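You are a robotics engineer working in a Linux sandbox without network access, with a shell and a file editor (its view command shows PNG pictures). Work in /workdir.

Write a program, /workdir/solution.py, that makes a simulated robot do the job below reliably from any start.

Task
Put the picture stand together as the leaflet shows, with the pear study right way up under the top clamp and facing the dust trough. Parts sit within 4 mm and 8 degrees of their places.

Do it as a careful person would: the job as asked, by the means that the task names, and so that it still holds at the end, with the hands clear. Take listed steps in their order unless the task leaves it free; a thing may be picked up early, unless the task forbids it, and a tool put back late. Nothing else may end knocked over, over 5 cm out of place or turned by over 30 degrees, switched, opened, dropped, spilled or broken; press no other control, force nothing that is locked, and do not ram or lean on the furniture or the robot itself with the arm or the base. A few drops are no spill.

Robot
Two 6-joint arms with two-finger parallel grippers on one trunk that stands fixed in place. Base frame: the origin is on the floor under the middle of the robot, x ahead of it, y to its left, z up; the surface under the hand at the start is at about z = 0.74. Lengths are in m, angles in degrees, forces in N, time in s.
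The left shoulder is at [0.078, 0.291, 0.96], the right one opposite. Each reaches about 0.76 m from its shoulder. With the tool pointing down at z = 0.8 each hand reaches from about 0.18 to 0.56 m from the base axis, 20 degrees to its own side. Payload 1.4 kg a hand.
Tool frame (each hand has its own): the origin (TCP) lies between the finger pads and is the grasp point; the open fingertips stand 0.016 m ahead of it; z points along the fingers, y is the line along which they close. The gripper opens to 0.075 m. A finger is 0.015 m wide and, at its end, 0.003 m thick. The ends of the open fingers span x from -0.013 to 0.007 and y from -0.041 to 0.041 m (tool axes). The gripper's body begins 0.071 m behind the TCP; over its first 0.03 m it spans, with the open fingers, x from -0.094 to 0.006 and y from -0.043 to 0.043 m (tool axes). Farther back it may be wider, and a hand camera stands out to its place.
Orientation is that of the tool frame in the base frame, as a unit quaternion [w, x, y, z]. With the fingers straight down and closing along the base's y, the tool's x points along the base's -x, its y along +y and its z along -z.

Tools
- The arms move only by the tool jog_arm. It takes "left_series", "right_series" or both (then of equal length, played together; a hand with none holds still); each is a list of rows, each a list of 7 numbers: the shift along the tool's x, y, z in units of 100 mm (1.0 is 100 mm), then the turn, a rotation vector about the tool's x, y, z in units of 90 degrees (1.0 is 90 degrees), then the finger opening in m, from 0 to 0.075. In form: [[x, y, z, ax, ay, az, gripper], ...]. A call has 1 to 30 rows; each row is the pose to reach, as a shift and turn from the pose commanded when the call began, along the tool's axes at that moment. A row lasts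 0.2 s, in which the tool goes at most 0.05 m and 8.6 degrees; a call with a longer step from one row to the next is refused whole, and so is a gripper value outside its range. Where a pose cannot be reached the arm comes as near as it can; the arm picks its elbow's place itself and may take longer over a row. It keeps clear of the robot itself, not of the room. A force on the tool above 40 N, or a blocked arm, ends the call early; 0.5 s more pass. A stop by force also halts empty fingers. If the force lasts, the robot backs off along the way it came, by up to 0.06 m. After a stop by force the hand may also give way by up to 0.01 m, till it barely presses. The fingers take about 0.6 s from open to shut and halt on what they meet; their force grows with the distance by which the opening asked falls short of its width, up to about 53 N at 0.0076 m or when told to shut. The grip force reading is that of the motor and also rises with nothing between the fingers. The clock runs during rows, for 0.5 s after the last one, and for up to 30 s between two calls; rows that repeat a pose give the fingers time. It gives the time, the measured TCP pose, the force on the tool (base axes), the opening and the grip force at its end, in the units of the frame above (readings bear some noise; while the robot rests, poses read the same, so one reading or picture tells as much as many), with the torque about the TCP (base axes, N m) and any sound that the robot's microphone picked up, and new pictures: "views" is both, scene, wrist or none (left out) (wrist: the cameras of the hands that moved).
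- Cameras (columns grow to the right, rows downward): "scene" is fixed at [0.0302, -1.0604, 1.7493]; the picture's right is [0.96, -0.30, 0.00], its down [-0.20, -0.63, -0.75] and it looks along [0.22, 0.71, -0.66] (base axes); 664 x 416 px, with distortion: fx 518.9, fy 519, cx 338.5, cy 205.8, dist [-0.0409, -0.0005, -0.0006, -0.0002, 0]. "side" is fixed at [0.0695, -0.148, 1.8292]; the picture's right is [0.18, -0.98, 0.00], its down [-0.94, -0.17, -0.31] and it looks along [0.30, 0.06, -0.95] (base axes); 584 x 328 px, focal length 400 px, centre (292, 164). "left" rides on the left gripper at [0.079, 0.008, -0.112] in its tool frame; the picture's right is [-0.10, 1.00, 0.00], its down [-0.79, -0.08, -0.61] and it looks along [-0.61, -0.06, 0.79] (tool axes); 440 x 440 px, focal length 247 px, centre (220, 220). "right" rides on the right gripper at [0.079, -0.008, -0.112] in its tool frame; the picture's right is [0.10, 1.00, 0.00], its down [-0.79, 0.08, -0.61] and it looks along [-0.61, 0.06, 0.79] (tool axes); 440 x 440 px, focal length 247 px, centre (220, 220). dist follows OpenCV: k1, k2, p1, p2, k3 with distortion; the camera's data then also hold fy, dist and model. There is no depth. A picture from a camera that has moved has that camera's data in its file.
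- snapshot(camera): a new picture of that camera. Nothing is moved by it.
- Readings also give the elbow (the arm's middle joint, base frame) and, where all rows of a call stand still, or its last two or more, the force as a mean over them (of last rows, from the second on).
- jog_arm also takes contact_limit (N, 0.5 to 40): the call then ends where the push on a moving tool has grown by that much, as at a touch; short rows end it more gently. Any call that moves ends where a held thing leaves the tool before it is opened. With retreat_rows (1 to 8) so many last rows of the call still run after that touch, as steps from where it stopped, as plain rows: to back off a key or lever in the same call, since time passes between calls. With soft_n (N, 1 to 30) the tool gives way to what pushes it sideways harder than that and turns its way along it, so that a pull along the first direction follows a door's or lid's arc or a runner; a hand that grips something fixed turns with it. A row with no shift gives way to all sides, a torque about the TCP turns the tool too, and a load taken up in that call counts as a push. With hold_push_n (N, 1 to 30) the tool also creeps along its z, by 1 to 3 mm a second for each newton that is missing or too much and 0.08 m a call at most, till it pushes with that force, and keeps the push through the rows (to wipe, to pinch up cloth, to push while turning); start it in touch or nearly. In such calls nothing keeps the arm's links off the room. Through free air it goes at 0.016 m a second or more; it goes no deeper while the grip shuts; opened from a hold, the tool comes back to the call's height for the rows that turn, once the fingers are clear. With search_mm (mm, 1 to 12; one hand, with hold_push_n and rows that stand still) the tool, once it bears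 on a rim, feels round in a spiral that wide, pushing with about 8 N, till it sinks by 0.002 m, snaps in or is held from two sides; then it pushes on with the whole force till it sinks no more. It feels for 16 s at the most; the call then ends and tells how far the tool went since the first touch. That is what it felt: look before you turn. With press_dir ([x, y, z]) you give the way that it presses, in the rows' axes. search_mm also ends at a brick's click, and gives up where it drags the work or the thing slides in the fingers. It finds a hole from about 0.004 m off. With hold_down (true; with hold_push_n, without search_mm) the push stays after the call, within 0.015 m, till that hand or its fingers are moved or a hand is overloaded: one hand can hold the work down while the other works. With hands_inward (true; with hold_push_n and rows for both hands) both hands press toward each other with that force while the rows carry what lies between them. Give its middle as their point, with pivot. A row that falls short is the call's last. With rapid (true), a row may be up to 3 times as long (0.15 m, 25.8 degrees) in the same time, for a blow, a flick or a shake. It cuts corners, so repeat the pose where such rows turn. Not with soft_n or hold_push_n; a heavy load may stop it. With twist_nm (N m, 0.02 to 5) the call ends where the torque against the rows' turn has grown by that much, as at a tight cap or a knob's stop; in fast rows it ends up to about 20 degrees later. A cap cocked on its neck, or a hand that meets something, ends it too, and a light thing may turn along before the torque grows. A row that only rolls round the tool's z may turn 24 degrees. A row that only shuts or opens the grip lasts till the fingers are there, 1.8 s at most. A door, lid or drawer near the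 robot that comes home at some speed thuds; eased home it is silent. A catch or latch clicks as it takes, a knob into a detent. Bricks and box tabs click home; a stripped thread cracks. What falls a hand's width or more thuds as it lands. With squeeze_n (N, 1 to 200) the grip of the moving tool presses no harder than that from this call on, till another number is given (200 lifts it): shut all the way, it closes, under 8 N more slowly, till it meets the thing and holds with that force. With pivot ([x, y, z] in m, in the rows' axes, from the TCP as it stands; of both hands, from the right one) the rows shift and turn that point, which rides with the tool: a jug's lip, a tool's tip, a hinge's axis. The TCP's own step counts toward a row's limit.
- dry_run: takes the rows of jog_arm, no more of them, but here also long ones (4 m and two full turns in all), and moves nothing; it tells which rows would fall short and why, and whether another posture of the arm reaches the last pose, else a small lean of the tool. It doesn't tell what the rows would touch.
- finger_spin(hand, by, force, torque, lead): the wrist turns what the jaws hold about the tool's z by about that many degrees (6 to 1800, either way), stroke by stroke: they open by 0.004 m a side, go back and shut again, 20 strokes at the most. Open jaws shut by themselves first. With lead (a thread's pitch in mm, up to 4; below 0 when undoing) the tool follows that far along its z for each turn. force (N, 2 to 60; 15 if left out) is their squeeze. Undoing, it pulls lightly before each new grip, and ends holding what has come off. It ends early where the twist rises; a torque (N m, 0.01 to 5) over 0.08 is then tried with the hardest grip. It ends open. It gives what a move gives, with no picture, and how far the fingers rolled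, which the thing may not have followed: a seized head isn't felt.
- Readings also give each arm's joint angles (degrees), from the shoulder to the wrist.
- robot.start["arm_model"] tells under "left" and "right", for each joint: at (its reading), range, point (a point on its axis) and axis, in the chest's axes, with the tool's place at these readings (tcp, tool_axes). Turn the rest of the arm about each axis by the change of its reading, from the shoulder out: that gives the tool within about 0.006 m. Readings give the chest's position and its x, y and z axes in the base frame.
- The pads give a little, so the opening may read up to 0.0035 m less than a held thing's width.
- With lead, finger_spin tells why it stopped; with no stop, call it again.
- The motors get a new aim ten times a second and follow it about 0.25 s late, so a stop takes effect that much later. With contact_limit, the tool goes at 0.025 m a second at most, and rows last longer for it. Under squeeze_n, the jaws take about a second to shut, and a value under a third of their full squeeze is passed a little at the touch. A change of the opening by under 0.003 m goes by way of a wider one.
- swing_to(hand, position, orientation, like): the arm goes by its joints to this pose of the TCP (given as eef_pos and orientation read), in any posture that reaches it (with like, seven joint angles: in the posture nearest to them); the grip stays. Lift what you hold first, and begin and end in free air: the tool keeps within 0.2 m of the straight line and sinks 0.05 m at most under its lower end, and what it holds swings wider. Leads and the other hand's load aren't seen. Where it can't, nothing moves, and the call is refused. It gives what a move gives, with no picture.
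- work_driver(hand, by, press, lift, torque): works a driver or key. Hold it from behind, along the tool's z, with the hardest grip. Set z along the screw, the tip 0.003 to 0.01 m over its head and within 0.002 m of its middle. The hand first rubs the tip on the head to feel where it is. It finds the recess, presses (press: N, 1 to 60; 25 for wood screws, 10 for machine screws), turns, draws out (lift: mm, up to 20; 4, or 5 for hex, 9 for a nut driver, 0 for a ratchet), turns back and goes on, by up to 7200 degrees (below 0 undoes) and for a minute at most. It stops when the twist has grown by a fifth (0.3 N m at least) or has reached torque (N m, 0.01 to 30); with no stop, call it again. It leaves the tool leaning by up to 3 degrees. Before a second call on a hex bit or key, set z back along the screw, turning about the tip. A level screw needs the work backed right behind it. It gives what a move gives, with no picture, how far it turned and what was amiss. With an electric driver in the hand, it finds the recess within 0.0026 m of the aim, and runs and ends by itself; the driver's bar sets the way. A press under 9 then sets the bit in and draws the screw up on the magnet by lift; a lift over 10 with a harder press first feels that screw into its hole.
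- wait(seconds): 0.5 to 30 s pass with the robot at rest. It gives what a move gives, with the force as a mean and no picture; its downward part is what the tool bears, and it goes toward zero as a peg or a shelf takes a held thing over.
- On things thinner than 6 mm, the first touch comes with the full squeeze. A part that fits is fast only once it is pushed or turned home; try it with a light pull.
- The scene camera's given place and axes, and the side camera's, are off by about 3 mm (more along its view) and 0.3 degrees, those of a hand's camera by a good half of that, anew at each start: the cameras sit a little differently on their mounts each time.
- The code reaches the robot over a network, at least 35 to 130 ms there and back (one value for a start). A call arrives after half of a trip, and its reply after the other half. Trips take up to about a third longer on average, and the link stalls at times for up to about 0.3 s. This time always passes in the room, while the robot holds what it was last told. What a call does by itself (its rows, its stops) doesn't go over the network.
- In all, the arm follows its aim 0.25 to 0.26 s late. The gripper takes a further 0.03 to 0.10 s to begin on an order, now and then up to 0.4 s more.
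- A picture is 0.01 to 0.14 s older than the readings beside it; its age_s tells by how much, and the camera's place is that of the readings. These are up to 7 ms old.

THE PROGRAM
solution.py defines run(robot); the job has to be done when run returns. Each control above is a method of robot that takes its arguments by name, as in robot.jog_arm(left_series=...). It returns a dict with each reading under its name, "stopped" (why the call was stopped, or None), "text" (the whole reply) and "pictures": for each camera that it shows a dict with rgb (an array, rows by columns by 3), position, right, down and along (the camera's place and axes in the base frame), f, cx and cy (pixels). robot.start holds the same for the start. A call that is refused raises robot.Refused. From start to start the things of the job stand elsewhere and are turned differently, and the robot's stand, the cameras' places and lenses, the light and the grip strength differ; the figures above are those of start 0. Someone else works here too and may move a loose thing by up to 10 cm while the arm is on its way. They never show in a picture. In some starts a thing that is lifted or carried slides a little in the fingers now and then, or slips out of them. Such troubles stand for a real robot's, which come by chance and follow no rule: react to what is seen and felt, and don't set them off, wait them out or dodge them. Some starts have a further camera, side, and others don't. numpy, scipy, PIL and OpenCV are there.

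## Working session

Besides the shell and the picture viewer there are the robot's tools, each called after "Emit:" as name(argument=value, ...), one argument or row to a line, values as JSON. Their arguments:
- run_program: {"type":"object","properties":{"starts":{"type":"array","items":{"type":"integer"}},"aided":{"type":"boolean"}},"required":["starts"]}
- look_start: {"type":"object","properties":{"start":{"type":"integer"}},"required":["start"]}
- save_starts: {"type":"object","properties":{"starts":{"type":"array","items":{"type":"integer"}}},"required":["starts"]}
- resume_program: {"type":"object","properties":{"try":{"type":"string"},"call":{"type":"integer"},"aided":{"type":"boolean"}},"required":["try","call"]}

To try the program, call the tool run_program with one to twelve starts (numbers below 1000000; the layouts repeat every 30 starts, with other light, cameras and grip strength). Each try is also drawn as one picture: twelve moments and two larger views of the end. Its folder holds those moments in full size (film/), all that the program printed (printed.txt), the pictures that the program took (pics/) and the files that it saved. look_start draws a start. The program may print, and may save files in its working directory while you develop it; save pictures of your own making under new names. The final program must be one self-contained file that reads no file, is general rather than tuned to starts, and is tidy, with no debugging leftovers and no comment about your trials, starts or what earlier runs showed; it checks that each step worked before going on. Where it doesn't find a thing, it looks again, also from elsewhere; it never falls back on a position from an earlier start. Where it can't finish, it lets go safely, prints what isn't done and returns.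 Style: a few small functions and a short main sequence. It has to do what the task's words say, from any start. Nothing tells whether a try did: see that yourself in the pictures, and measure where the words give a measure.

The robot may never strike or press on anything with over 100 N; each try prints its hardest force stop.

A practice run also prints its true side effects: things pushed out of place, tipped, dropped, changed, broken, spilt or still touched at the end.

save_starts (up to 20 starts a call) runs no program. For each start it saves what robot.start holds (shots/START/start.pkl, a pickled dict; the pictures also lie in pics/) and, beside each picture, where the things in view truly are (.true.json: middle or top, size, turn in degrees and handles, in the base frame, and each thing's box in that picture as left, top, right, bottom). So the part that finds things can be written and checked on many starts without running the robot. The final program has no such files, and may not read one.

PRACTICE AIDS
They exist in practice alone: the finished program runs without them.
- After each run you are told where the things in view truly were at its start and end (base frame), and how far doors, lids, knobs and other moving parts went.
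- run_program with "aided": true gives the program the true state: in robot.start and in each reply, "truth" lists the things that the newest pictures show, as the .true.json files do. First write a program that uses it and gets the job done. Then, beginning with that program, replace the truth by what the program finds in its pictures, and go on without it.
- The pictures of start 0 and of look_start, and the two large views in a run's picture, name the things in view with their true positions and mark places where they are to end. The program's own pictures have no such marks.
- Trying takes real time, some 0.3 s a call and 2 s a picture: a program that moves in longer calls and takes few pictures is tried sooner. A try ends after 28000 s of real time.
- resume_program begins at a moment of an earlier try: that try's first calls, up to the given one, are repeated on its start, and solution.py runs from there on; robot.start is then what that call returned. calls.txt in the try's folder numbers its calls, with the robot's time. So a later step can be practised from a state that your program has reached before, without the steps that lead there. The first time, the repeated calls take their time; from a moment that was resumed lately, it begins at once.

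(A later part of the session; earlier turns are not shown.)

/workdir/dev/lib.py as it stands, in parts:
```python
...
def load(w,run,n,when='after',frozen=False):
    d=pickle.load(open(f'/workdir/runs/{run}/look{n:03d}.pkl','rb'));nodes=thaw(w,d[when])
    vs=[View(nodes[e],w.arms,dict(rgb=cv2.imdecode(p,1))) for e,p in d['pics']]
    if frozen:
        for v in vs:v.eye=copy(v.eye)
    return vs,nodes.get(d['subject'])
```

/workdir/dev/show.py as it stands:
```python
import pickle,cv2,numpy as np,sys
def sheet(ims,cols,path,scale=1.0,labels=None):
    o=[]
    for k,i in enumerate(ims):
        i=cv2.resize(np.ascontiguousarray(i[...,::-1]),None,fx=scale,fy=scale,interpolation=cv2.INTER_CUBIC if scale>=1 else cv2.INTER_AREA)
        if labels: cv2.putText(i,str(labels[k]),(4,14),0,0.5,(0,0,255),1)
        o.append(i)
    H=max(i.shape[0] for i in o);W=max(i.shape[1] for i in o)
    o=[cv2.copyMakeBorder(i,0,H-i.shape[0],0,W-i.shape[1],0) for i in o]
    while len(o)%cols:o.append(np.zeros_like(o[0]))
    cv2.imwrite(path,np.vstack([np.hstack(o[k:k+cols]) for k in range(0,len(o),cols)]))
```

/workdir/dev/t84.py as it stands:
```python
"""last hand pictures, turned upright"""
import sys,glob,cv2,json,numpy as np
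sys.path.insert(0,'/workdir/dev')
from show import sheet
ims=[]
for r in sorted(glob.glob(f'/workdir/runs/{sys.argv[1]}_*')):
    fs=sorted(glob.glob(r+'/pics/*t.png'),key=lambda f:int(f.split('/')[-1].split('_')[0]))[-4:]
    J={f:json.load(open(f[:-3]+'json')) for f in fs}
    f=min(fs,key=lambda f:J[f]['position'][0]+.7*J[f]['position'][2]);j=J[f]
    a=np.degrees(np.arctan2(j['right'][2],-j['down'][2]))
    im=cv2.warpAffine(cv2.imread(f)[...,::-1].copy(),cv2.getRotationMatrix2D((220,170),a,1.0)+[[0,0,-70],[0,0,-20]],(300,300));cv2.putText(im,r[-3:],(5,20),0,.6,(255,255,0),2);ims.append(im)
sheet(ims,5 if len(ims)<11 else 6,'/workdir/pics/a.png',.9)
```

Emit:
run_program(
  starts=[142,143,144,145,146,147,148,149,150,151],
)

```text
start 142: the program ran to its end; ended at 896 s after 690 calls; force stops 0; side effects: none; picture: runs/043_start142/film.png
truly, at the start (base frame, m): square upright middle [0.518, 0.16, 0.864], turned -90.0 degrees; square upright middle [0.518, 0.07, 0.864], turned -90.0 degrees; grooved ledge middle [0.251, 0.061, 0.758], turned 83.0 degrees; small pear study middle [0.493, -0.415, 0.819], turned -90.0 degrees; top clamp middle [0.413, 0.11, 0.768], turned -90.0 degrees; dust trough middle [0.27, -0.462, 0.761], turned 98.0 degrees; picture stand work board middle [0.413, -0.15, 0.76], turned -90.0 degrees; stand foot middle [0.433, -0.15, 0.779], turned -90.0 degrees
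truly, at the end (base frame, m): square upright middle [0.464, -0.065, 0.882], turned -90.0 degrees; square upright middle [0.464, -0.235, 0.882], turned -90.0 degrees; grooved ledge middle [0.454, -0.15, 0.818], turned -90.0 degrees; small pear study middle [0.441, -0.149, 0.883], turned -90.0 degrees; top clamp middle [0.455, -0.15, 0.949], turned -90.0 degrees; dust trough middle [0.395, -0.151, 0.776], turned -90.0 degrees; stand foot middle [0.433, -0.15, 0.779], turned -90.0 degrees; picture stand work board middle [0.413, -0.15, 0.76], turned -90.0 degrees; leaflet middle [0.721, -0.114, 0.873], turned -91.0 degrees

start 143: the program ran to its end; ended at 976 s after 699 calls; force stops 0; side effects: none; picture: runs/043_start143/film.png
truly, at the start (base frame, m): square upright middle [0.568, 0.11, 0.864], turned -90.0 degrees; square upright middle [0.568, 0.02, 0.864], turned -90.0 degrees; grooved ledge middle [0.358, 0.15, 0.767], turned 112.0 degrees; small pear study middle [0.543, -0.465, 0.819], turned -90.0 degrees; top clamp middle [0.526, 0.186, 0.762], turned -94.0 degrees; dust trough middle [0.361, -0.362, 0.761], turned -1.0 degrees; stand foot middle [0.483, -0.2, 0.779], turned -90.0 degrees; picture stand work board middle [0.463, -0.2, 0.76], turned -90.0 degrees
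truly, at the end (base frame, m): square upright middle [0.512, -0.115, 0.882], turned -90.0 degrees; square upright middle [0.513, -0.285, 0.882], turned -90.0 degrees; grooved ledge middle [0.503, -0.199, 0.818], turned -90.0 degrees; small pear study middle [0.49, -0.199, 0.883], turned -90.0 degrees; top clamp middle [0.503, -0.199, 0.949], turned -90.0 degrees; dust trough middle [0.445, -0.199, 0.776], turned 90.0 degrees

start 144: the program ran to its end; ended at 898 s after 665 calls; force stops 0; side effects: none; picture: runs/043_start144/film.png
truly, at the start (base frame, m): square upright middle [0.518, 0.11, 0.864], turned -90.0 degrees; square upright middle [0.518, 0.02, 0.864], turned -90.0 degrees; grooved ledge middle [0.286, 0.136, 0.768], turned 98.0 degrees; small pear study middle [0.493, -0.465, 0.819], turned -90.0 degrees; top clamp middle [0.413, 0.06, 0.768], turned -90.0 degrees; dust trough middle [0.38, -0.469, 0.761], turned -90.0 degrees; picture stand work board middle [0.413, -0.2, 0.76], turned -90.0 degrees; stand foot middle [0.433, -0.2, 0.779], turned -90.0 degrees
truly, at the end (base frame, m): square upright middle [0.463, -0.114, 0.882], turned -90.0 degrees; square upright middle [0.464, -0.284, 0.882], turned -180.0 degrees; grooved ledge middle [0.454, -0.2, 0.818], turned -90.0 degrees; small pear study middle [0.441, -0.199, 0.883], turned -90.0 degrees; top clamp middle [0.454, -0.2, 0.949], turned -90.0 degrees; dust trough middle [0.395, -0.199, 0.776], turned 90.0 degrees
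Looking again: the right upright is not where it should be.

start 145: the program ran to its end; ended at 930 s after 647 calls; force stops 0; side effects: none; picture: runs/043_start145/film.png
truly, at the start (base frame, m): square upright middle [0.568, 0.16, 0.864], turned -90.0 degrees; square upright middle [0.568, 0.07, 0.864], turned -90.0 degrees; grooved ledge middle [0.319, 0.128, 0.763], turned 94.0 degrees; small pear study middle [0.543, -0.415, 0.819], turned -90.0 degrees; top clamp middle [0.442, 0.123, 0.768], turned -90.0 degrees; dust trough middle [0.368, -0.466, 0.761], turned -136.0 degrees; stand foot middle [0.483, -0.15, 0.779], turned -90.0 degrees; picture stand work board middle [0.463, -0.15, 0.76], turned -90.0 degrees
truly, at the end (base frame, m): square upright middle [0.512, -0.065, 0.882], turned -90.0 degrees; square upright middle [0.513, -0.235, 0.882], turned -90.0 degrees; grooved ledge middle [0.503, -0.15, 0.818], turned -90.0 degrees; small pear study middle [0.49, -0.149, 0.883], turned -90.0 degrees; top clamp middle [0.503, -0.15, 0.949], turned -90.0 degrees; dust trough middle [0.444, -0.151, 0.776], turned -90.0 degrees
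Looking again: the ledge is not where it should be.

start 146: the program ran to its end; ended at 890 s after 656 calls; force stops 0; side effects: none; picture: runs/043_start146/film.png
truly, at the start (base frame, m): square upright middle [0.518, 0.21, 0.864], turned -90.0 degrees; square upright middle [0.518, 0.12, 0.864], turned -90.0 degrees; grooved ledge middle [0.267, 0.177, 0.764], turned 72.0 degrees; small pear study middle [0.493, -0.365, 0.819], turned -90.0 degrees; top clamp middle [0.413, 0.16, 0.768], turned -90.0 degrees; dust trough middle [0.368, -0.425, 0.761], turned 69.0 degrees; picture stand work board middle [0.413, -0.1, 0.76], turned -90.0 degrees; stand foot middle [0.433, -0.1, 0.779], turned -90.0 degrees
truly, at the end (base frame, m): square upright middle [0.463, -0.014, 0.882], turned -90.0 degrees; square upright middle [0.463, -0.184, 0.882], turned -90.0 degrees; grooved ledge middle [0.453, -0.1, 0.818], turned -90.0 degrees; small pear study middle [0.441, -0.099, 0.883], turned -90.0 degrees; top clamp middle [0.454, -0.1, 0.949], turned -90.0 degrees; dust trough middle [0.395, -0.099, 0.776], turned -90.0 degrees
Looking again: the pear study has slid far in the fingers.

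start 147: the program ran to its end; ended at 937 s after 692 calls; force stops 0; side effects: none; picture: runs/043_start147/film.png
truly, at the start (base frame, m): square upright middle [0.568, 0.21, 0.864], turned -90.0 degrees; square upright middle [0.568, 0.12, 0.864], turned -90.0 degrees; grooved ledge middle [0.353, 0.197, 0.766], turned -85.0 degrees; small pear study middle [0.543, -0.365, 0.819], turned -90.0 degrees; top clamp middle [0.463, 0.16, 0.768], turned -90.0 degrees; dust trough middle [0.323, -0.399, 0.761], turned 113.0 degrees; stand foot middle [0.483, -0.1, 0.779], turned -90.0 degrees; picture stand work board middle [0.463, -0.1, 0.76], turned -90.0 degrees
truly, at the end (base frame, m): square upright middle [0.513, -0.013, 0.882], turned -90.0 degrees; square upright middle [0.513, -0.183, 0.882], turned -90.0 degrees; grooved ledge middle [0.503, -0.099, 0.818], turned -90.0 degrees; small pear study middle [0.49, -0.098, 0.883], turned -90.0 degrees; top clamp middle [0.504, -0.097, 0.949], turned -90.0 degrees; dust trough middle [0.445, -0.101, 0.776], turned -90.0 degrees
Looking again: the dust trough is not where it should be.

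start 148: the program ran to its end; ended at 878 s after 621 calls; force stops 0; side effects: none; picture: runs/043_start148/film.png
truly, at the start (base frame, m): square upright middle [0.518, 0.26, 0.864], turned -90.0 degrees; square upright middle [0.518, 0.17, 0.864], turned -90.0 degrees; grooved ledge middle [0.307, 0.224, 0.768], turned -100.0 degrees; small pear study middle [0.493, -0.315, 0.819], turned -90.0 degrees; top clamp middle [0.448, 0.291, 0.767], turned 93.0 degrees; dust trough middle [0.316, -0.326, 0.761], turned 124.0 degrees; picture stand work board middle [0.413, -0.05, 0.76], turned -90.0 degrees; stand foot middle [0.433, -0.05, 0.779], turned -90.0 degrees; leaflet middle [0.728, -0.02, 0.873], turned -104.0 degrees
truly, at the end (base frame, m): square upright middle [0.463, 0.035, 0.882], turned -90.0 degrees; square upright middle [0.463, -0.135, 0.882], turned -90.0 degrees; grooved ledge middle [0.453, -0.049, 0.818], turned -90.0 degrees; small pear study middle [0.44, -0.049, 0.883], turned -90.0 degrees; top clamp middle [0.453, -0.05, 0.949], turned -90.0 degrees; dust trough middle [0.394, -0.05, 0.776], turned -90.0 degrees

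start 149: the program ran to its end; ended at 817 s after 595 calls; force stops 0; side effects: none; picture: runs/043_start149/film.png
truly, at the start (base frame, m): square upright middle [0.518, 0.16, 0.864], turned -90.0 degrees; square upright middle [0.518, 0.07, 0.864], turned -90.0 degrees; grooved ledge middle [0.313, 0.11, 0.768], turned -90.0 degrees; small pear study middle [0.493, -0.415, 0.819], turned -90.0 degrees; top clamp middle [0.413, 0.11, 0.768], turned -90.0 degrees; dust trough middle [0.354, -0.498, 0.761], turned -13.0 degrees; picture stand work board middle [0.413, -0.15, 0.76], turned -90.0 degrees; stand foot middle [0.433, -0.15, 0.779], turned -90.0 degrees
truly, at the end (base frame, m): square upright middle [0.463, -0.065, 0.882], turned -90.0 degrees; square upright middle [0.463, -0.235, 0.882], turned -90.0 degrees; grooved ledge middle [0.454, -0.15, 0.818], turned -90.0 degrees; small pear study middle [0.441, -0.149, 0.883], turned -90.0 degrees; top clamp middle [0.454, -0.15, 0.949], turned -90.0 degrees; dust trough middle [0.394, -0.149, 0.776], turned 90.0 degrees

start 150: the program ran to its end; ended at 1354 s after 1076 calls; force stops 0; side effects: none; picture: runs/043_start150/film.png
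truly, at the start (base frame, m): square upright middle [0.518, 0.16, 0.864], turned -90.0 degrees; square upright middle [0.518, 0.07, 0.864], turned -90.0 degrees; grooved ledge middle [0.256, 0.179, 0.758], turned -89.0 degrees; small pear study middle [0.493, -0.415, 0.819], turned -90.0 degrees; top clamp middle [0.413, 0.11, 0.768], turned -90.0 degrees; dust trough middle [0.306, -0.456, 0.761], turned -54.0 degrees; stand foot middle [0.433, -0.15, 0.779], turned -90.0 degrees; picture stand work board middle [0.413, -0.15, 0.76], turned -90.0 degrees
truly, at the end (base frame, m): square upright middle [0.463, -0.065, 0.882], turned -90.0 degrees; square upright middle [0.463, -0.235, 0.882], turned -90.0 degrees; grooved ledge middle [0.454, -0.15, 0.818], turned -90.0 degrees; small pear study middle [0.587, -0.446, 0.789], turned -80.0 degrees; top clamp middle [0.413, 0.11, 0.768], turned -90.0 degrees; dust trough middle [0.395, -0.149, 0.776], turned 90.0 degrees; picture stand work board middle [0.412, -0.15, 0.76], turned -90.0 degrees; stand foot middle [0.433, -0.15, 0.779], turned -90.0 degrees
Looking again: the pear study has left the fingers.
Looking again: something keeps the fingers off the pear study.
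Looking again: the fingers missed the pear study.
Looking again: stopped in row 13 (right hand): the held thing left the tool; the commanded pose is now the measured one.
Looking again: no hand can take the pear study.
Looking again: no hand can take the pear study.
Looking again: no hand can take the pear study.
Looking again: no hand can take the pear study.
Looking again: no hand can take the pear study.
Looking again: no hand can take the pear study.
Looking again: no hand can take the pear study.
Looking again: no hand can take the pear study.
Looking again: no hand can take the pear study.
Looking again: no hand can take the pear study.
Looking again: no hand can take the pear study.
Giving up: the pear study could not be seated.
Not done: the pear study is not in its place.
Not done: the top clamp is not in its place.

start 151: the program ran to its end; ended at 1105 s after 751 calls; force stops 0; side effects: none; picture: runs/043_start151/film.png
truly, at the start (base frame, m): square upright middle [0.568, 0.16, 0.864], turned -90.0 degrees; square upright middle [0.568, 0.07, 0.864], turned -90.0 degrees; grooved ledge middle [0.298, 0.011, 0.757], turned 93.0 degrees; small pear study middle [0.543, -0.415, 0.819], turned -90.0 degrees; top clamp middle [0.473, 0.222, 0.764], turned 178.0 degrees; dust trough middle [0.336, -0.344, 0.761], turned 103.0 degrees; stand foot middle [0.483, -0.15, 0.779], turned -90.0 degrees; picture stand work board middle [0.463, -0.15, 0.76], turned -90.0 degrees
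truly, at the end (base frame, m): square upright middle [0.513, -0.064, 0.882], turned -90.0 degrees; square upright middle [0.513, -0.233, 0.882], turned -90.0 degrees; grooved ledge middle [0.503, -0.149, 0.818], turned -90.0 degrees; small pear study middle [0.49, -0.148, 0.883], turned -90.0 degrees; top clamp middle [0.503, -0.148, 0.949], turned -90.0 degrees; dust trough middle [0.445, -0.148, 0.776], turned -90.0 degrees
Looking again: stopped in row 8 (right hand): the held thing left the tool; the commanded pose is now the measured one.
```

```bash
cd /workdir && ./py dev/t84.py 043; grep -n "left the tool\|stopped" runs/043_start150/calls.txt | head; head -5 runs/043_start150/calls.txt; ls runs/043_start150/pics | wc -l; ls runs/043_start150/film
```

```text
1 1.5 s wait
2 1.5 s snapshot
3 2.8 s dry_run
4 7.6 s jog_arm
5 7.7 s dry_run
266
00_0s.png
01_83s.png
02_135s.png
03_286s.png
04_546s.png
05_778s.png
06_862s.png
07_1075s.png
08_1271s.png
09_1317s.png
10_1336s.png
11_1354s.png
```

View /workdir/pics/a.png

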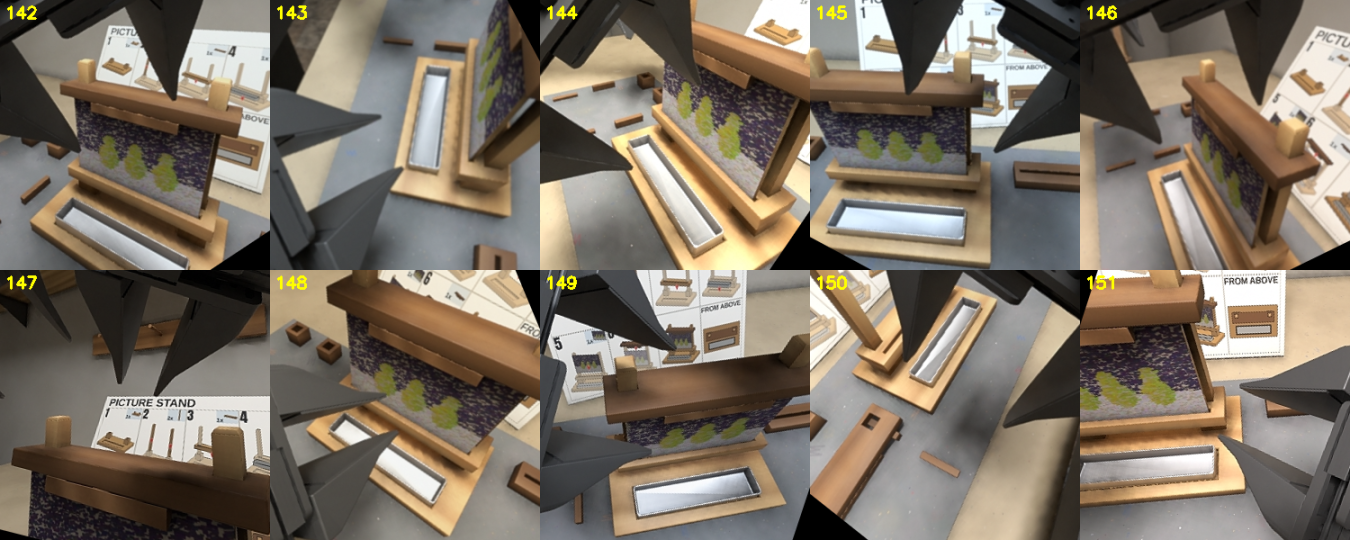

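View /workdir/runs/043_start150/film.png

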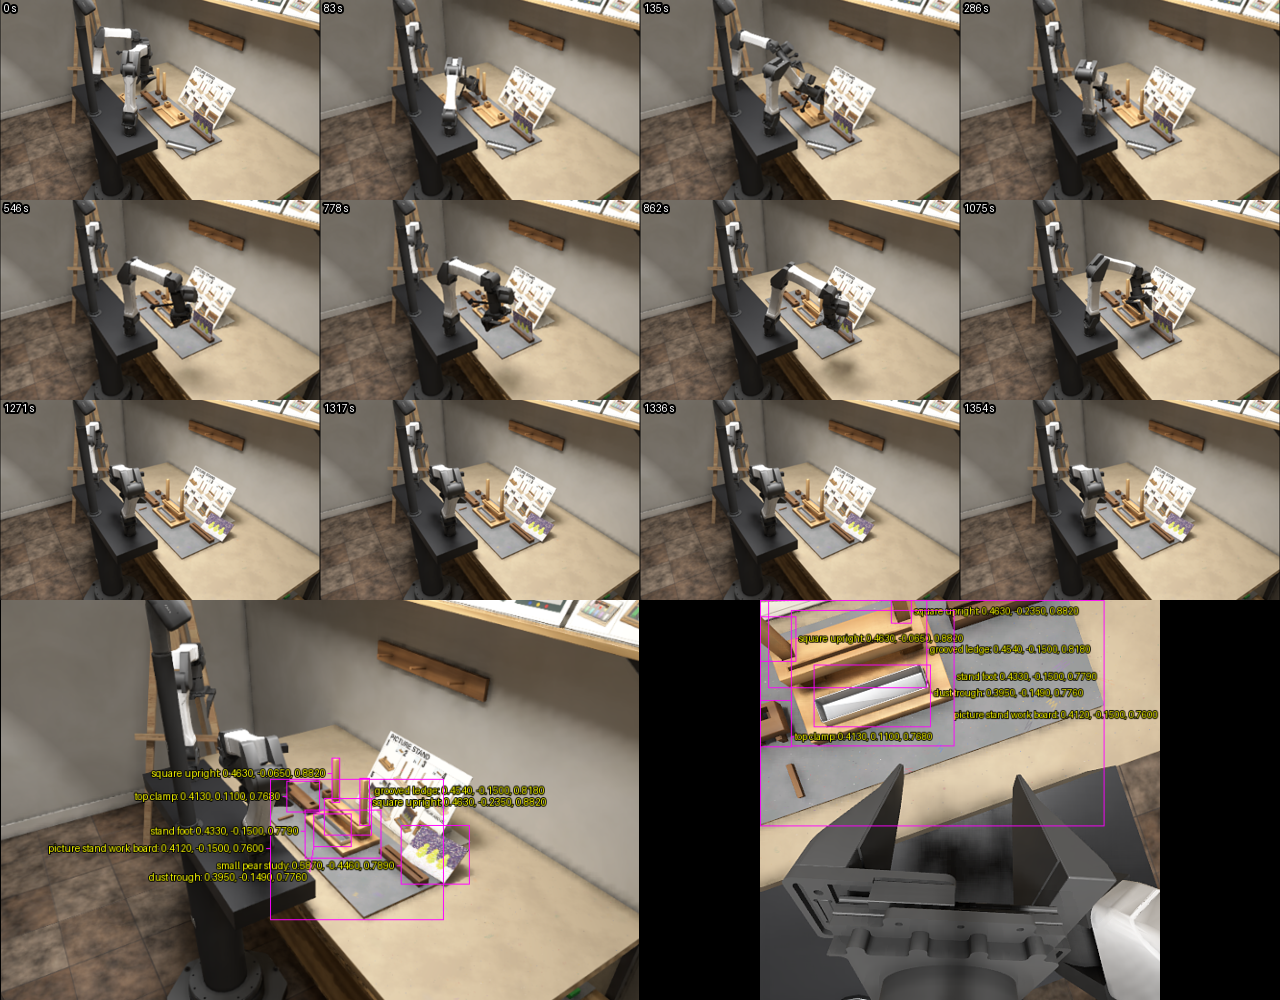

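```bash
cd /workdir && cat dev/show.py; ls runs/043_start150/pics | grep png | tr '\n' ' '; echo; cat runs/043_start150/pics/$(ls runs/043_start150/pics | grep json | tail -1); cat dev/hooks.py; cat py
```

```text
import pickle,cv2,numpy as np,sys
def sheet(ims,cols,path,scale=1.0,labels=None):
    o=[]
    for k,i in enumerate(ims):
        i=cv2.resize(np.ascontiguousarray(i[...,::-1]),None,fx=scale,fy=scale,interpolation=cv2.INTER_CUBIC if scale>=1 else cv2.INTER_AREA)
        if labels: cv2.putText(i,str(labels[k]),(4,14),0,0.5,(0,0,255),1)
        o.append(i)
    H=max(i.shape[0] for i in o);W=max(i.shape[1] for i in o)
    o=[cv2.copyMakeBorder(i,0,H-i.shape[0],0,W-i.shape[1],0) for i in o]
    while len(o)%cols:o.append(np.zeros_like(o[0]))
    cv2.imwrite(path,np.vstack([np.hstack(o[k:k+cols]) for k in range(0,len(o),cols)]))
000_left.png 000_right.png 000_scene.png 000_side.png 002_scene.png 017_left.png 022_left.png 034_right.png 039_right.png 041_scene.png 057_left.png 058_right.png 074_left.png 075_right.png 088_left.png 089_right.png 094_left.png 095_right.png 1010_scene.png 1027_scene.png 1044_scene.png 1061_scene.png 106_left.png 1078_scene.png 107_right.png 1095_scene.png 1112_scene.png 1129_scene.png 127_left.png 128_right.png 149_left.png 150_right.png 167_left.png 168_right.png 179_left.png 180_right.png 187_left.png 188_right.png 201_left.png 202_right.png 219_left.png 220_right.png 238_left.png 239_right.png 254_left.png 255_right.png 257_left.png 258_right.png 271_left.png 272_right.png 277_left.png 306_left.png 307_right.png 315_left.png 316_right.png 329_left.png 330_right.png 358_left.png 359_right.png 378_left.png 379_right.png 391_left.png 392_right.png 408_left.png 409_right.png 419_left.png 420_right.png 436_left.png 437_right.png 452_left.png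 453_right.png 474_left.png 475_right.png 515_left.png 517_left.png 527_right.png 531_right.png 533_scene.png 541_left.png 546_left.png 556_right.png 560_right.png 562_scene.png 574_left.png 576_left.png 587_right.png 591_right.png 593_scene.png 601_left.png 605_left.png 614_right.png 618_right.png 620_scene.png 626_left.png 628_left.png 634_right.png 636_right.png 638_scene.png 646_left.png 650_left.png 659_right.png 663_right.png 665_scene.png 677_left.png 678_right.png 723_left.png 727_left.png 737_right.png 742_right.png 744_scene.png 760_left.png 761_right.png 804_left.png 808_left.png 821_right.png 825_right.png 827_scene.png 841_left.png 842_right.png 854_left.png 855_right.png 890_left.png 892_left.png 904_right.png 908_right.png 910_scene.png 920_left.png 924_left.png 939_right.png 942_scene.png 959_scene.png 976_scene.png 993_scene.png 
{"position": [-0.3921, -1.3858, 1.7778], "right": [0.8471, -0.5314, 0.0], "down": [-0.2724, -0.4343, -0.8586], "along": [0.4562, 0.7273, -0.5127], "f": 540.7, "cx": 338.5, "cy": 205.8, "fy": 540.8, "dist": [-0.0409, -0.0005, -0.0006, -0.0002, 0], "model": "radial", "age_s": 0.062}

# ================================================================ development hooks
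import pickle, time, traceback, os, sys, types
from copy import deepcopy
np.set_printoptions(precision=1, suppress=True, linewidth=220, floatmode="fixed")
STATE = dict(n=0, calls=0, clock=0.0, pics=[], t0=time.time(), cpu0=time.process_time())


def log(*a):
    def f(x):
        if isinstance(x, np.ndarray) and x.size and np.abs(x).max() <= 1 and x.dtype.kind == "f" and (np.round(x, 2) == x).all():
            return np.array2string(x, precision=2)
        return round(float(x), 4) if isinstance(x, (float, np.floating)) else x
    print(f"[{STATE['calls']} {STATE['clock']:.0f}s]", *map(f, a), flush=True, file=STATE.setdefault("file", None) or STATE.__setitem__("file", open("log.txt", "w")) or STATE["file"])


def describe(g):
    return 'pad%s z%s x%s' % (((g @ slide(Z, PAD))[:3, 3] * 1000).round().astype(int).tolist(), g[:3, 2].round(2).tolist(), g[:3, 0].round(2).tolist())


def overlay(view, things, subject=None, scale=2):
    im = cv2.resize(view.rgb.clip(0, 255).astype(np.uint8), None, fx=scale, fy=scale, interpolation=cv2.INTER_CUBIC)
    for t in things:
        P, _ = view.outline(t, things)
        for u in view.eye.pixels(apply(inv(view.eye.camera), P)):
            cv2.circle(im, (((u + .5) * scale - .5) * 16).round().astype(int).tolist(), 12, (255, 0, 0) if t is subject else (0, 255, 0), -1, cv2.LINE_AA, 4)
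    return im


def freeze(w):
    plain = lambda o: {k: deepcopy(v) for k, v in o.__dict__.items() if k not in ("robot", "shape", "parent", "grasps", "pair")}
    nodes = w.arms + [w.scene, w.board, w.foot] + w.parts
    return {n.name: (plain(n), getattr(getattr(n, "parent", None), "name", None)) for n in nodes}


def thaw(w, state, keys=None):
    nodes = {n.name: n for n in w.arms + [w.scene, w.board, w.foot] + w.parts}
    for name, (d, parent) in state.items():
        if isinstance(nodes[name], Thing):
            nodes[name].local, nodes[name].parent, nodes[name].grasp = d["local"], nodes.get(parent), d.get("grasp")
            nodes[name].lost_at = d.get("lost_at")
        else:
            nodes[name].__dict__.update(deepcopy(d))


def keep(w, views, subject=None):
    STATE["n"] += 1
    ims = [overlay(v, w.things, subject) for v in views]
    H = max(i.shape[0] for i in ims)
    im = np.hstack([cv2.copyMakeBorder(i, 0, H - i.shape[0], 0, 0, 0) for i in ims])
    cv2.imwrite(f"look{STATE['n']:03d}.jpg", im[..., ::-1], [cv2.IMWRITE_JPEG_QUALITY, 85])
    pics = [(v.eye.name, cv2.imencode(".png", v.rgb.clip(0, 255).round().astype(np.uint8))[1]) for v in views]
    pickle.dump(dict(before=STATE.get("before"), after=freeze(w), pics=pics, subject=subject and subject.name), open(f"look{STATE['n']:03d}.pkl", "wb"))
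    log("look", STATE["n"], [v.eye.name for v in views], subject and subject.local is not None and (subject.name, [round(float(support([v], w.things, [subject])), 2) for v in views]))


class Logged:
    def __init__(self, robot):
        self.robot, self.start = robot, pickle.loads(RESUME[2]) if RESUME else robot.start
        self.Refused = robot.Refused

    def __getattr__(self, name):
        def call(**kw):
            r = getattr(self.robot, name)(**kw)
            STATE["calls"] += 1
            STATE["clock"] = r.get("clock", STATE["clock"])
            if name in ("jog_arm", "wait"): STATE["reply"] = r
            if r.get("stopped"):
                log("STOPPED", r["stopped"])
            for line in r["text"].splitlines():
                if not line.startswith(("left_", "right_", "clock", "chest", "truth", "left joints allow", "right joints allow", "stopped in")) and name not in ("snapshot", "dry_run"):
                    log("SOUND  ", line[:300])
            return r
        return call


_send = Arm.send
def send(self, aims, **o):
    try:
        _send(self, aims, **o)
    finally:
        r = STATE["reply"]
        STATE.setdefault("moves", []).append((STATE["calls"], self.name, self.solve(self.aim)[0], self.q.copy(), np.r_[r[self.name + "_ft_force"], r[self.name + "_wrist_torque"]], self.opening))
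Arm.send = send

_photograph = Watcher.photograph
def photograph(self, eyes):
    views = _photograph(self, eyes)
    STATE["before"] = freeze(self)
    return views
Watcher.photograph = photograph

_fit = Fitter.fit
def fit(self, part):
    if self.parts.index(part) <= LAST:
        return _fit(self, part)
Fitter.fit = fit

_step = Fitter.step
def step(self, part):
    log("=========", part.name, "state", STATE["calls"], "real", int(time.time() - STATE["t0"]))
    pickle.dump((STATE["calls"], freeze(self)), open(f"state{STATE['calls']}.pkl", "wb"))
    return _step(self, part)
Fitter.step = step

_recover = Fitter.recover
def recover(self, part):
    STATE["troubles"] = STATE.get("troubles", 0) + 1
    pickle.dump((STATE["calls"], freeze(self)), open(f"state{STATE['calls']}.pkl", "wb"))
    assert STATE["troubles"] < 5, "too many troubles"
    try:
        return _recover(self, part)
    except Trouble as e:
        log("TROUBLE in recover", e); raise
Fitter.recover = recover

_survey = Watcher.survey
def survey(self):
    if not RESUME:
        return _survey(self)
    STATE["calls"], state = pickle.loads(RESUME[0])
    thaw(self, state)
Watcher.survey = survey

_run = run
def run(robot):
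    try:
        _run(Logged(robot))
    except Exception:
        log(traceback.format_exc()[-1500:]); print('CRASH', traceback.format_exc()[-120:])
    log("end rss", __import__("resource").getrusage(0).ru_maxrss // 1000, "cpu", time.process_time() - STATE["cpu0"], "real", time.time() - STATE["t0"])
    pickle.dump(STATE.get("moves"), open("moves.pkl", "wb"))
#!/bin/bash
export OMP_NUM_THREADS=1 OPENBLAS_NUM_THREADS=1
ulimit -v 3000000
exec timeout ${TMO:-550} python3 "$@"
```

View /workdir/runs/043_start147/film.png

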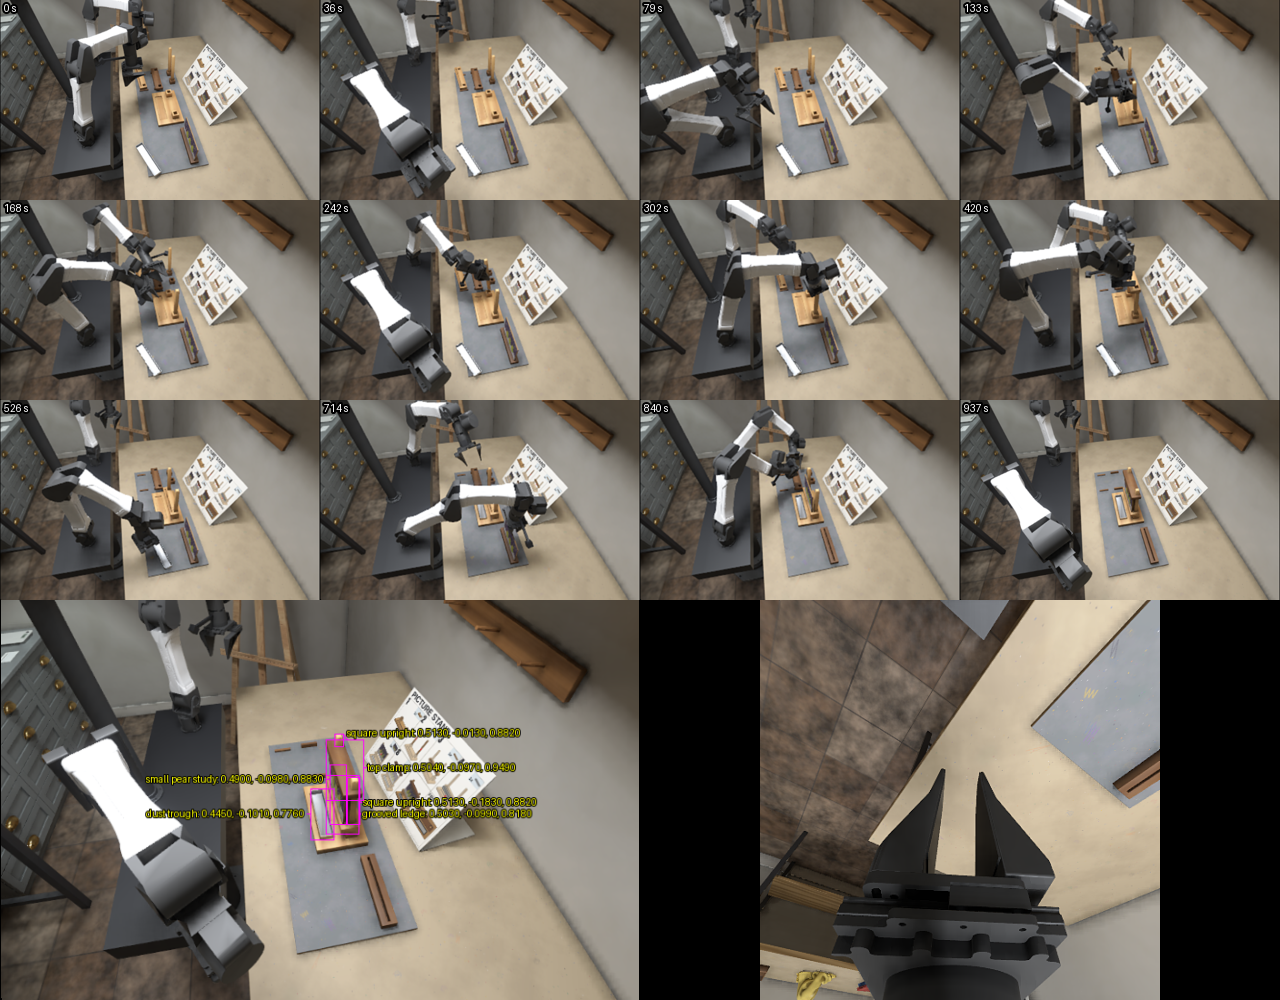

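```bash
cd /workdir && cat > dev/t90.py <<'E'
import sys,glob,cv2,json,numpy as np
sys.path.insert(0,'/workdir/dev')
from show import sheet
r=glob.glob(f'/workdir/runs/{sys.argv[1]}')[0];lo,hi=int(sys.argv[2]),int(sys.argv[3]);out=sys.argv[4]
n=lambda f:int(f.split('/')[-1].split('_')[0])
fs=sorted(glob.glob(r+'/pics/*.png'),key=n)
fs=fs[lo:] if lo<0 else [f for f in fs if lo<=n(f)<=hi]
if len(sys.argv)>5: fs=[f for f in fs if str(n(f)) in sys.argv[5].split(',')]
ims=[]
for f in fs:
    j=json.load(open(f[:-3]+'json'));im=cv2.imread(f)[...,::-1].copy()
    if 'scene' in f: im=cv2.resize(im[120:340,280:500],(440,440),interpolation=cv2.INTER_CUBIC)
    else:
        a=np.degrees(np.arctan2(j['right'][2],-j['down'][2]))
        im=cv2.warpAffine(im,cv2.getRotationMatrix2D((220,220),a,1.0),(440,440))
    ims.append(im)
sheet(ims,4,out,.8,[f.split('/')[-1] for f in fs])
E
./py dev/t90.py 043_start147 -4 0 pics/b.png; ./py dev/t90.py 043_start150 400 1000 pics/a.png 452,453,474,475,531,533,677,678,744,760,761,827,841,842,854,855,904,908,910,939; sed -n 420,470p runs/043_start150/calls.txt | tr '\n' ';'
```

```text
420 548.3 s jog_arm;421 548.3 s dry_run;422 549.0 s jog_arm;423 549.3 s dry_run;424 556.1 s jog_arm;425 556.1 s dry_run;426 556.9 s jog_arm;427 557.2 s dry_run;428 563.7 s jog_arm;429 563.8 s dry_run;430 567.5 s jog_arm;431 568.6 s wait;432 568.6 s snapshot;433 568.7 s snapshot;434 569.1 s dry_run;435 570.3 s jog_arm;436 570.4 s dry_run;437 571.5 s jog_arm;438 571.6 s dry_run;439 572.5 s jog_arm;440 572.6 s dry_run;441 573.7 s jog_arm;442 573.8 s dry_run;443 574.7 s jog_arm;444 574.8 s dry_run;445 577.2 s jog_arm;446 577.3 s dry_run;447 578.0 s jog_arm;448 578.1 s dry_run;449 579.0 s jog_arm;450 579.1 s dry_run;451 580.5 s jog_arm;452 580.6 s dry_run;453 582.1 s jog_arm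;454 582.2 s dry_run;455 583.1 s jog_arm;456 583.4 s dry_run;457 589.9 s jog_arm;458 590.0 s dry_run;459 593.1 s jog_arm;460 593.3 s dry_run;461 599.9 s jog_arm;462 599.9 s dry_run;463 601.5 s jog_arm;464 601.5 s dry_run;465 602.3 s jog_arm;466 602.4 s dry_run;467 609.0 s jog_arm;468 609.0 s dry_run;469 609.8 s jog_arm;470 610.8 s wait;
```

View /workdir/pics/b.png

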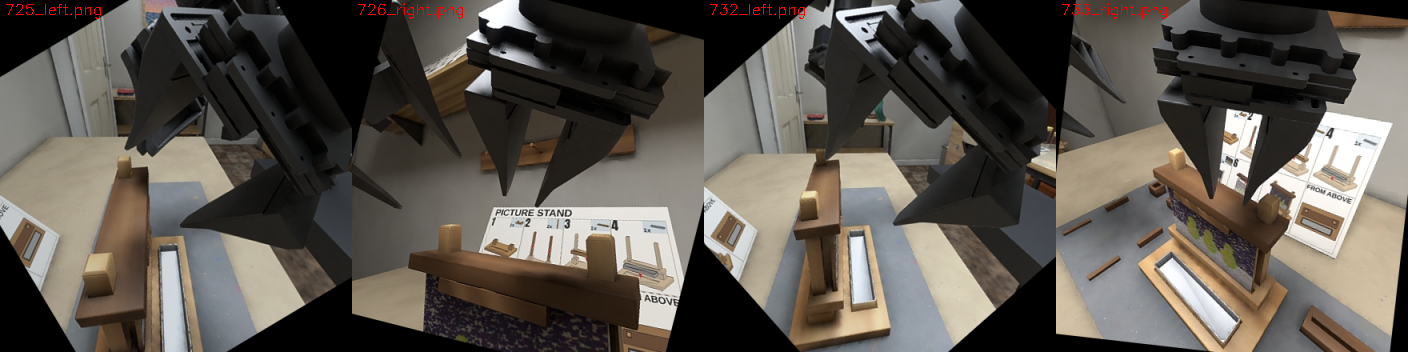

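View /workdir/pics/a.png

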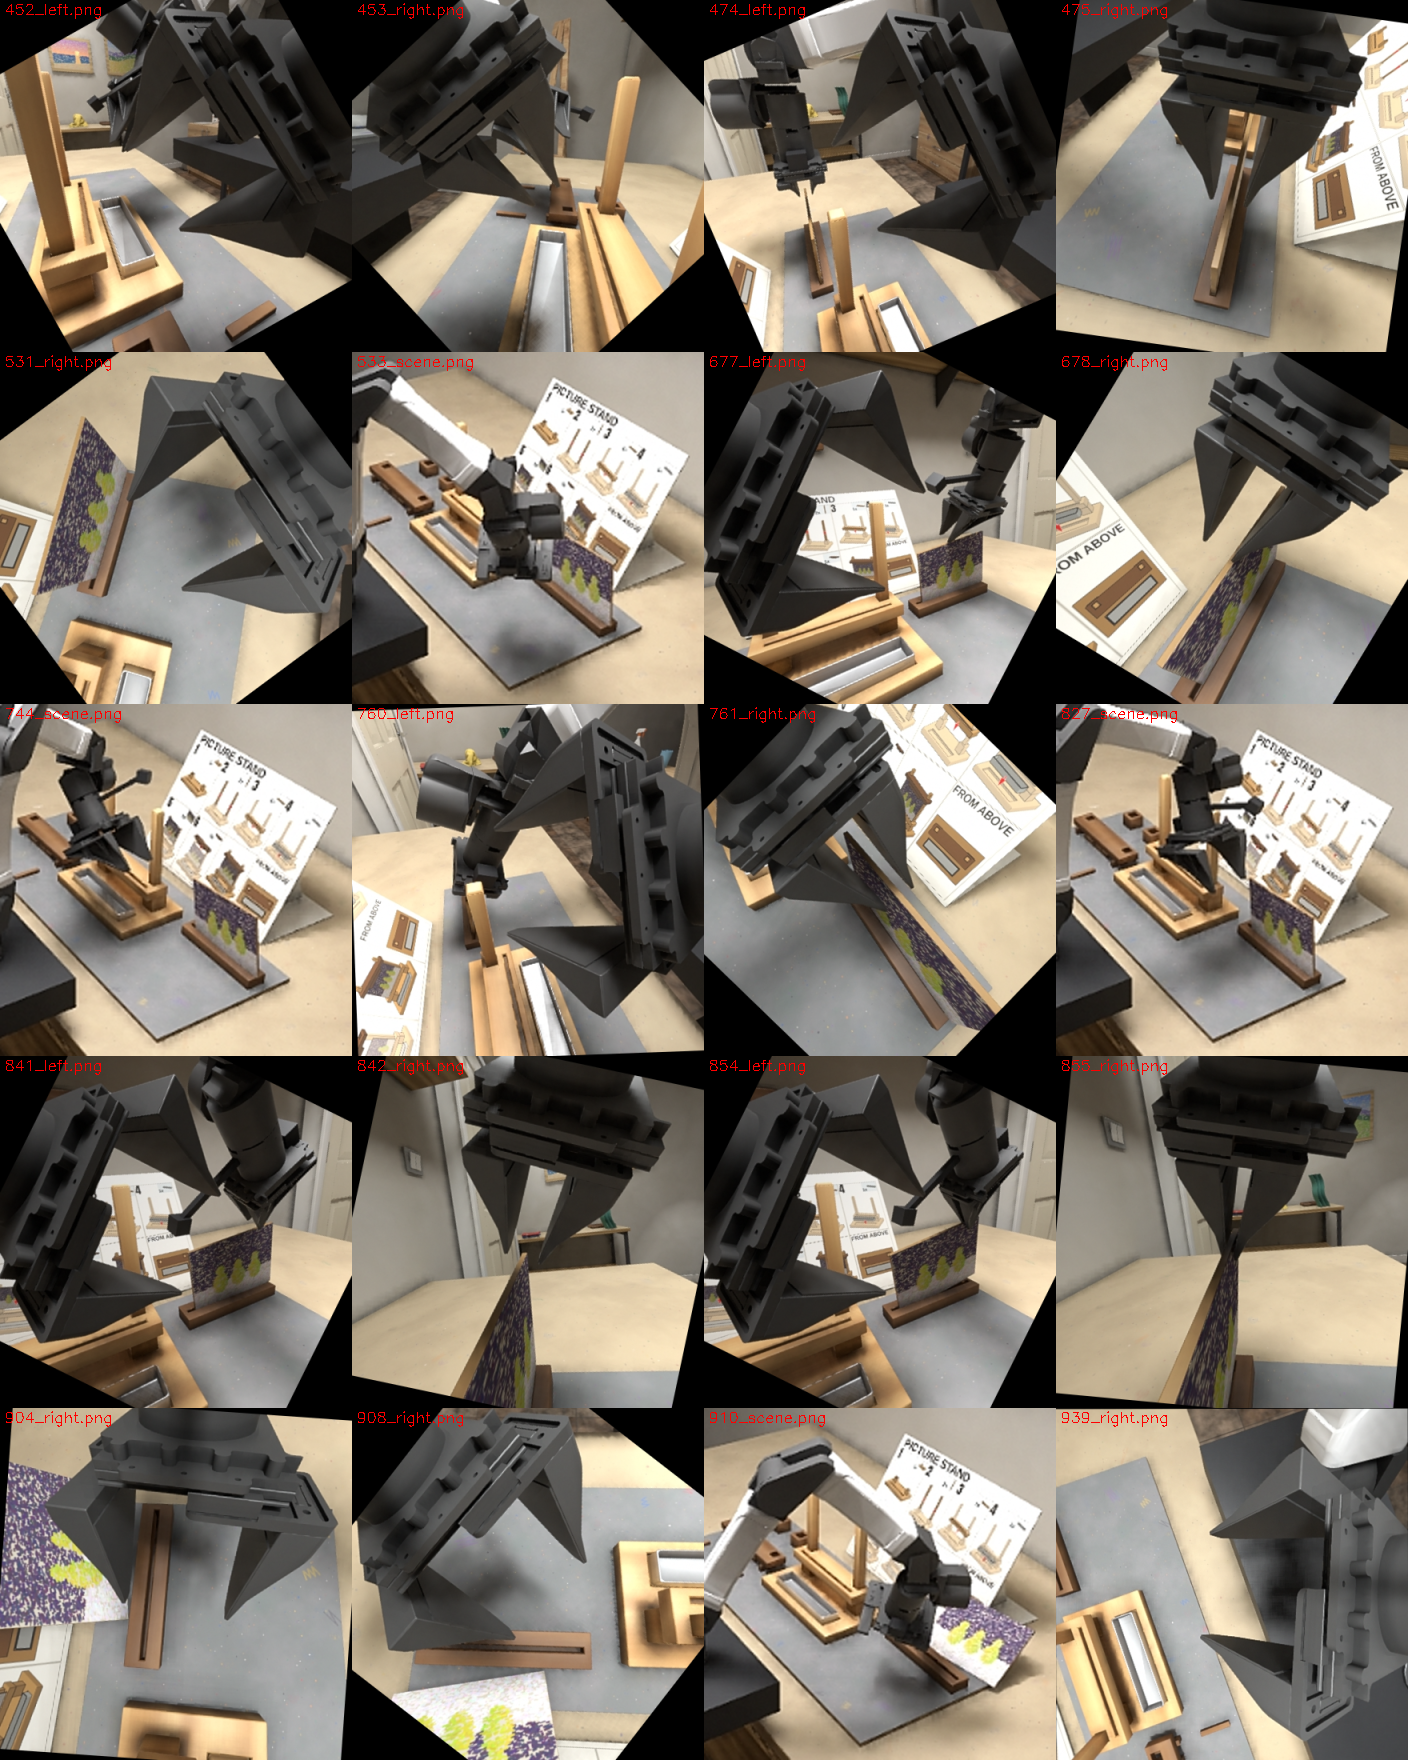

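Emit:
save_starts(
  starts=[150],
)

```text
shots/150: start.pkl, pics/000_scene.true.json, pics/000_right.true.json, pics/000_left.true.json, pics/000_side.true.json
```

```bash
cd /workdir && cat dev/x_drop.py; cat dev/t89.py; cat dev/lib.py | head -40; cat dev/t88.py | head -30
```

```text
ONLY = ("pear study",)
LEFT = dict.fromkeys(ONLY, 1)
_fit2 = Fitter.fit
def fit(self, part):
    STATE["troubles"] = 0
    if part.name in ONLY:
        try:
            _fit2(self, part)
        except (Trouble, AssertionError) as e:
            log("TROUBLE GAVEUP", e)
            if part.held: raise
            part.put(slide(X, 5), self.scenery[1])
Fitter.fit = fit
Fitter.inspect = Fitter.finish = lambda self: None
_travel = Watcher.travel
def travel(self, arm, q):
    part = next((p for p in self.parts if p.parent is arm), None)
    if part and LEFT.get(part.name):
        LEFT[part.name] -= 1
        path = self.route(arm, q); rng = np.random.default_rng(int(abs(arm.q[0]) * 1e4))
        arm.follow(path[:rng.integers(1, len(path))])
        log("dropping at", part.pose[:3, 3] / MM)
        arm.set_grip(min(arm.opening + .03, .075)); self.robot.wait(seconds=1.5); arm.set_grip(0)
        raise Trouble("FORCED DROP")
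    _travel(self, arm, q)
Watcher.travel = travel
_place = Fitter.place
def place(self, part, release):
    if part.shape is STUDY and "ledge" not in ONLY:
        self.line_up(part, release); log("STUDY LINED UP"); raise ZeroDivisionError
    _place(self, part, release)
Fitter.place = place
_print = print
def print(*a, **k):
    if k: _print(*a, **k)
exec(open('/workdir/dev/lib.py').read())
def log(*a):
    if a[0]=='identify':o.append('%s %d/%.2f'%(a[1][-5:],a[2][1],a[2][0][2]))
for r in sorted(glob.glob(f'runs/{sys.argv[1]}_*')):
    run=r[5:];s=shot(int(run[9:])%30);W=Fitter(s);o=[]
    V=sum([load(W,run,n,frozen=True)[0] for n in range(1,6)],[]);D=[W.parts[k] for k in(2,3,5)]
    while D and (f:=W.identify(V,D,False)):D.remove(f)
    got={p.name:p.pose for p in W.parts if p.local is not None};load(W,run,6)
    print(run[9:],*o,[(int(d*1000),int(a)) for k in(2,3,5) for d,a in [apart(got.get(W.parts[k].name,np.eye(4)),W.parts[k].pose)]],flush=True)
import sys,pickle,json,glob,time,os;sys.path.insert(0,'/workdir/dev')
from show import sheet
for f in sorted(glob.glob('/workdir/src/p*.py')):exec(compile(open(f).read(),f,'exec'))
np.set_printoptions(precision=2,suppress=True,linewidth=200)
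class R: pass
def shot(s):
    r=R();r.start=pickle.load(open(f'/workdir/shots/{s}/start.pkl','rb'));r.truth={t['name']:t for t in json.load(open(f'/workdir/shots/{s}/pics/000_side.true.json'))['things']};return r
def log(*a):print(*a)
def overlay(view,things,scale=2,shown=None):
    im=cv2.resize(view.rgb.clip(0,255).astype(np.uint8),None,fx=scale,fy=scale,interpolation=cv2.INTER_CUBIC)
    for t in shown or things:
        P,_=view.outline(t,things)
        for u in view.eye.pixels(apply(inv(view.eye.camera),P)):
            cv2.circle(im,(((u+.5)*scale-.5)*16).round().astype(int).tolist(),12,(255,0,0) if t.held else (0,255,0),-1,cv2.LINE_AA,4)
    return im
def describe(g):
    return 'pad%s z%s x%s'%(((g@slide(Z,PAD))[:3,3]*1000).round().astype(int).tolist(),g[:3,2].round(2).tolist(),g[:3,0].round(2).tolist())
from copy import deepcopy
def thaw(w, state):
    nodes = {n.name: n for n in w.arms + [w.scene, w.board, w.foot] + w.parts}
    for name, (d, parent) in state.items():
        if isinstance(nodes[name], Thing): nodes[name].local, nodes[name].parent, nodes[name].grasp = d["local"], nodes.get(parent), d.get("grasp")
        else: nodes[name].__dict__.update(deepcopy(d))
    return nodes
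def keep(*a):pass
def load(w,run,n,when='after',frozen=False):
    d=pickle.load(open(f'/workdir/runs/{run}/look{n:03d}.pkl','rb'));nodes=thaw(w,d[when])
    vs=[View(nodes[e],w.arms,dict(rgb=cv2.imdecode(p,1))) for e,p in d['pics']]
    if frozen:
        for v in vs:v.eye=copy(v.eye)
    return vs,nodes.get(d['subject'])
exec(open('/workdir/dev/lib.py').read())
import tracemalloc,resource
def log(*a):
    if a[0] in('identify','board'):print(*a[:4])
W=Fitter(shot(0));print('base',rss());tracemalloc.start()
def peak(name,f):
    tracemalloc.reset_peak();t=time.time();r=f();print(name,'peak',tracemalloc.get_traced_memory()[1]>>20,'now',tracemalloc.get_traced_memory()[0]>>20,'rss',rss(),'%.1fs'%(time.time()-t));return r
V=peak('views',lambda:sum([load(W,'041_start120',n,frozen=True)[0] for n in range(1,6)],[]))
W.photograph=lambda e:[V[4]];b=W.board.local
peak('board',W.spot_board);W.board.local=b
V[0].eye.doubt=np.diag(ARM_ERRORS.ravel()**2);peak('orient',lambda:W.orient(V[0]))
peak('tumbled',lambda:tumbled(V,LEDGE,np.array([.26,.18,.75])))
for v in V:v.edges={0:v.edges[0]}
D=[W.parts[k] for k in(2,3,5)]
while D:D.remove(peak('identify',lambda:W.identify(V,D,False)))
peak('pick',lambda:W.plan_pick(W.parts[2]));peak('pick',lambda:W.plan_pick(W.parts[4]))
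peak('vantage',lambda:W.vantage(W.arms[0],[edge_points([W.foot])],steepness=.7))
peak('route',lambda:W.route(W.arms[1],PARKED))
peak('hooks',W.parts[2].hooks)
for k in (2,4):
    p=W.parts[k];p.parent=W.arms[1];p.local=inv(p.grasps[100]);peak('handover',lambda:W.plan_handover(p));p.parent=None
print('max',resource.getrusage(0).ru_maxrss//1000)
```

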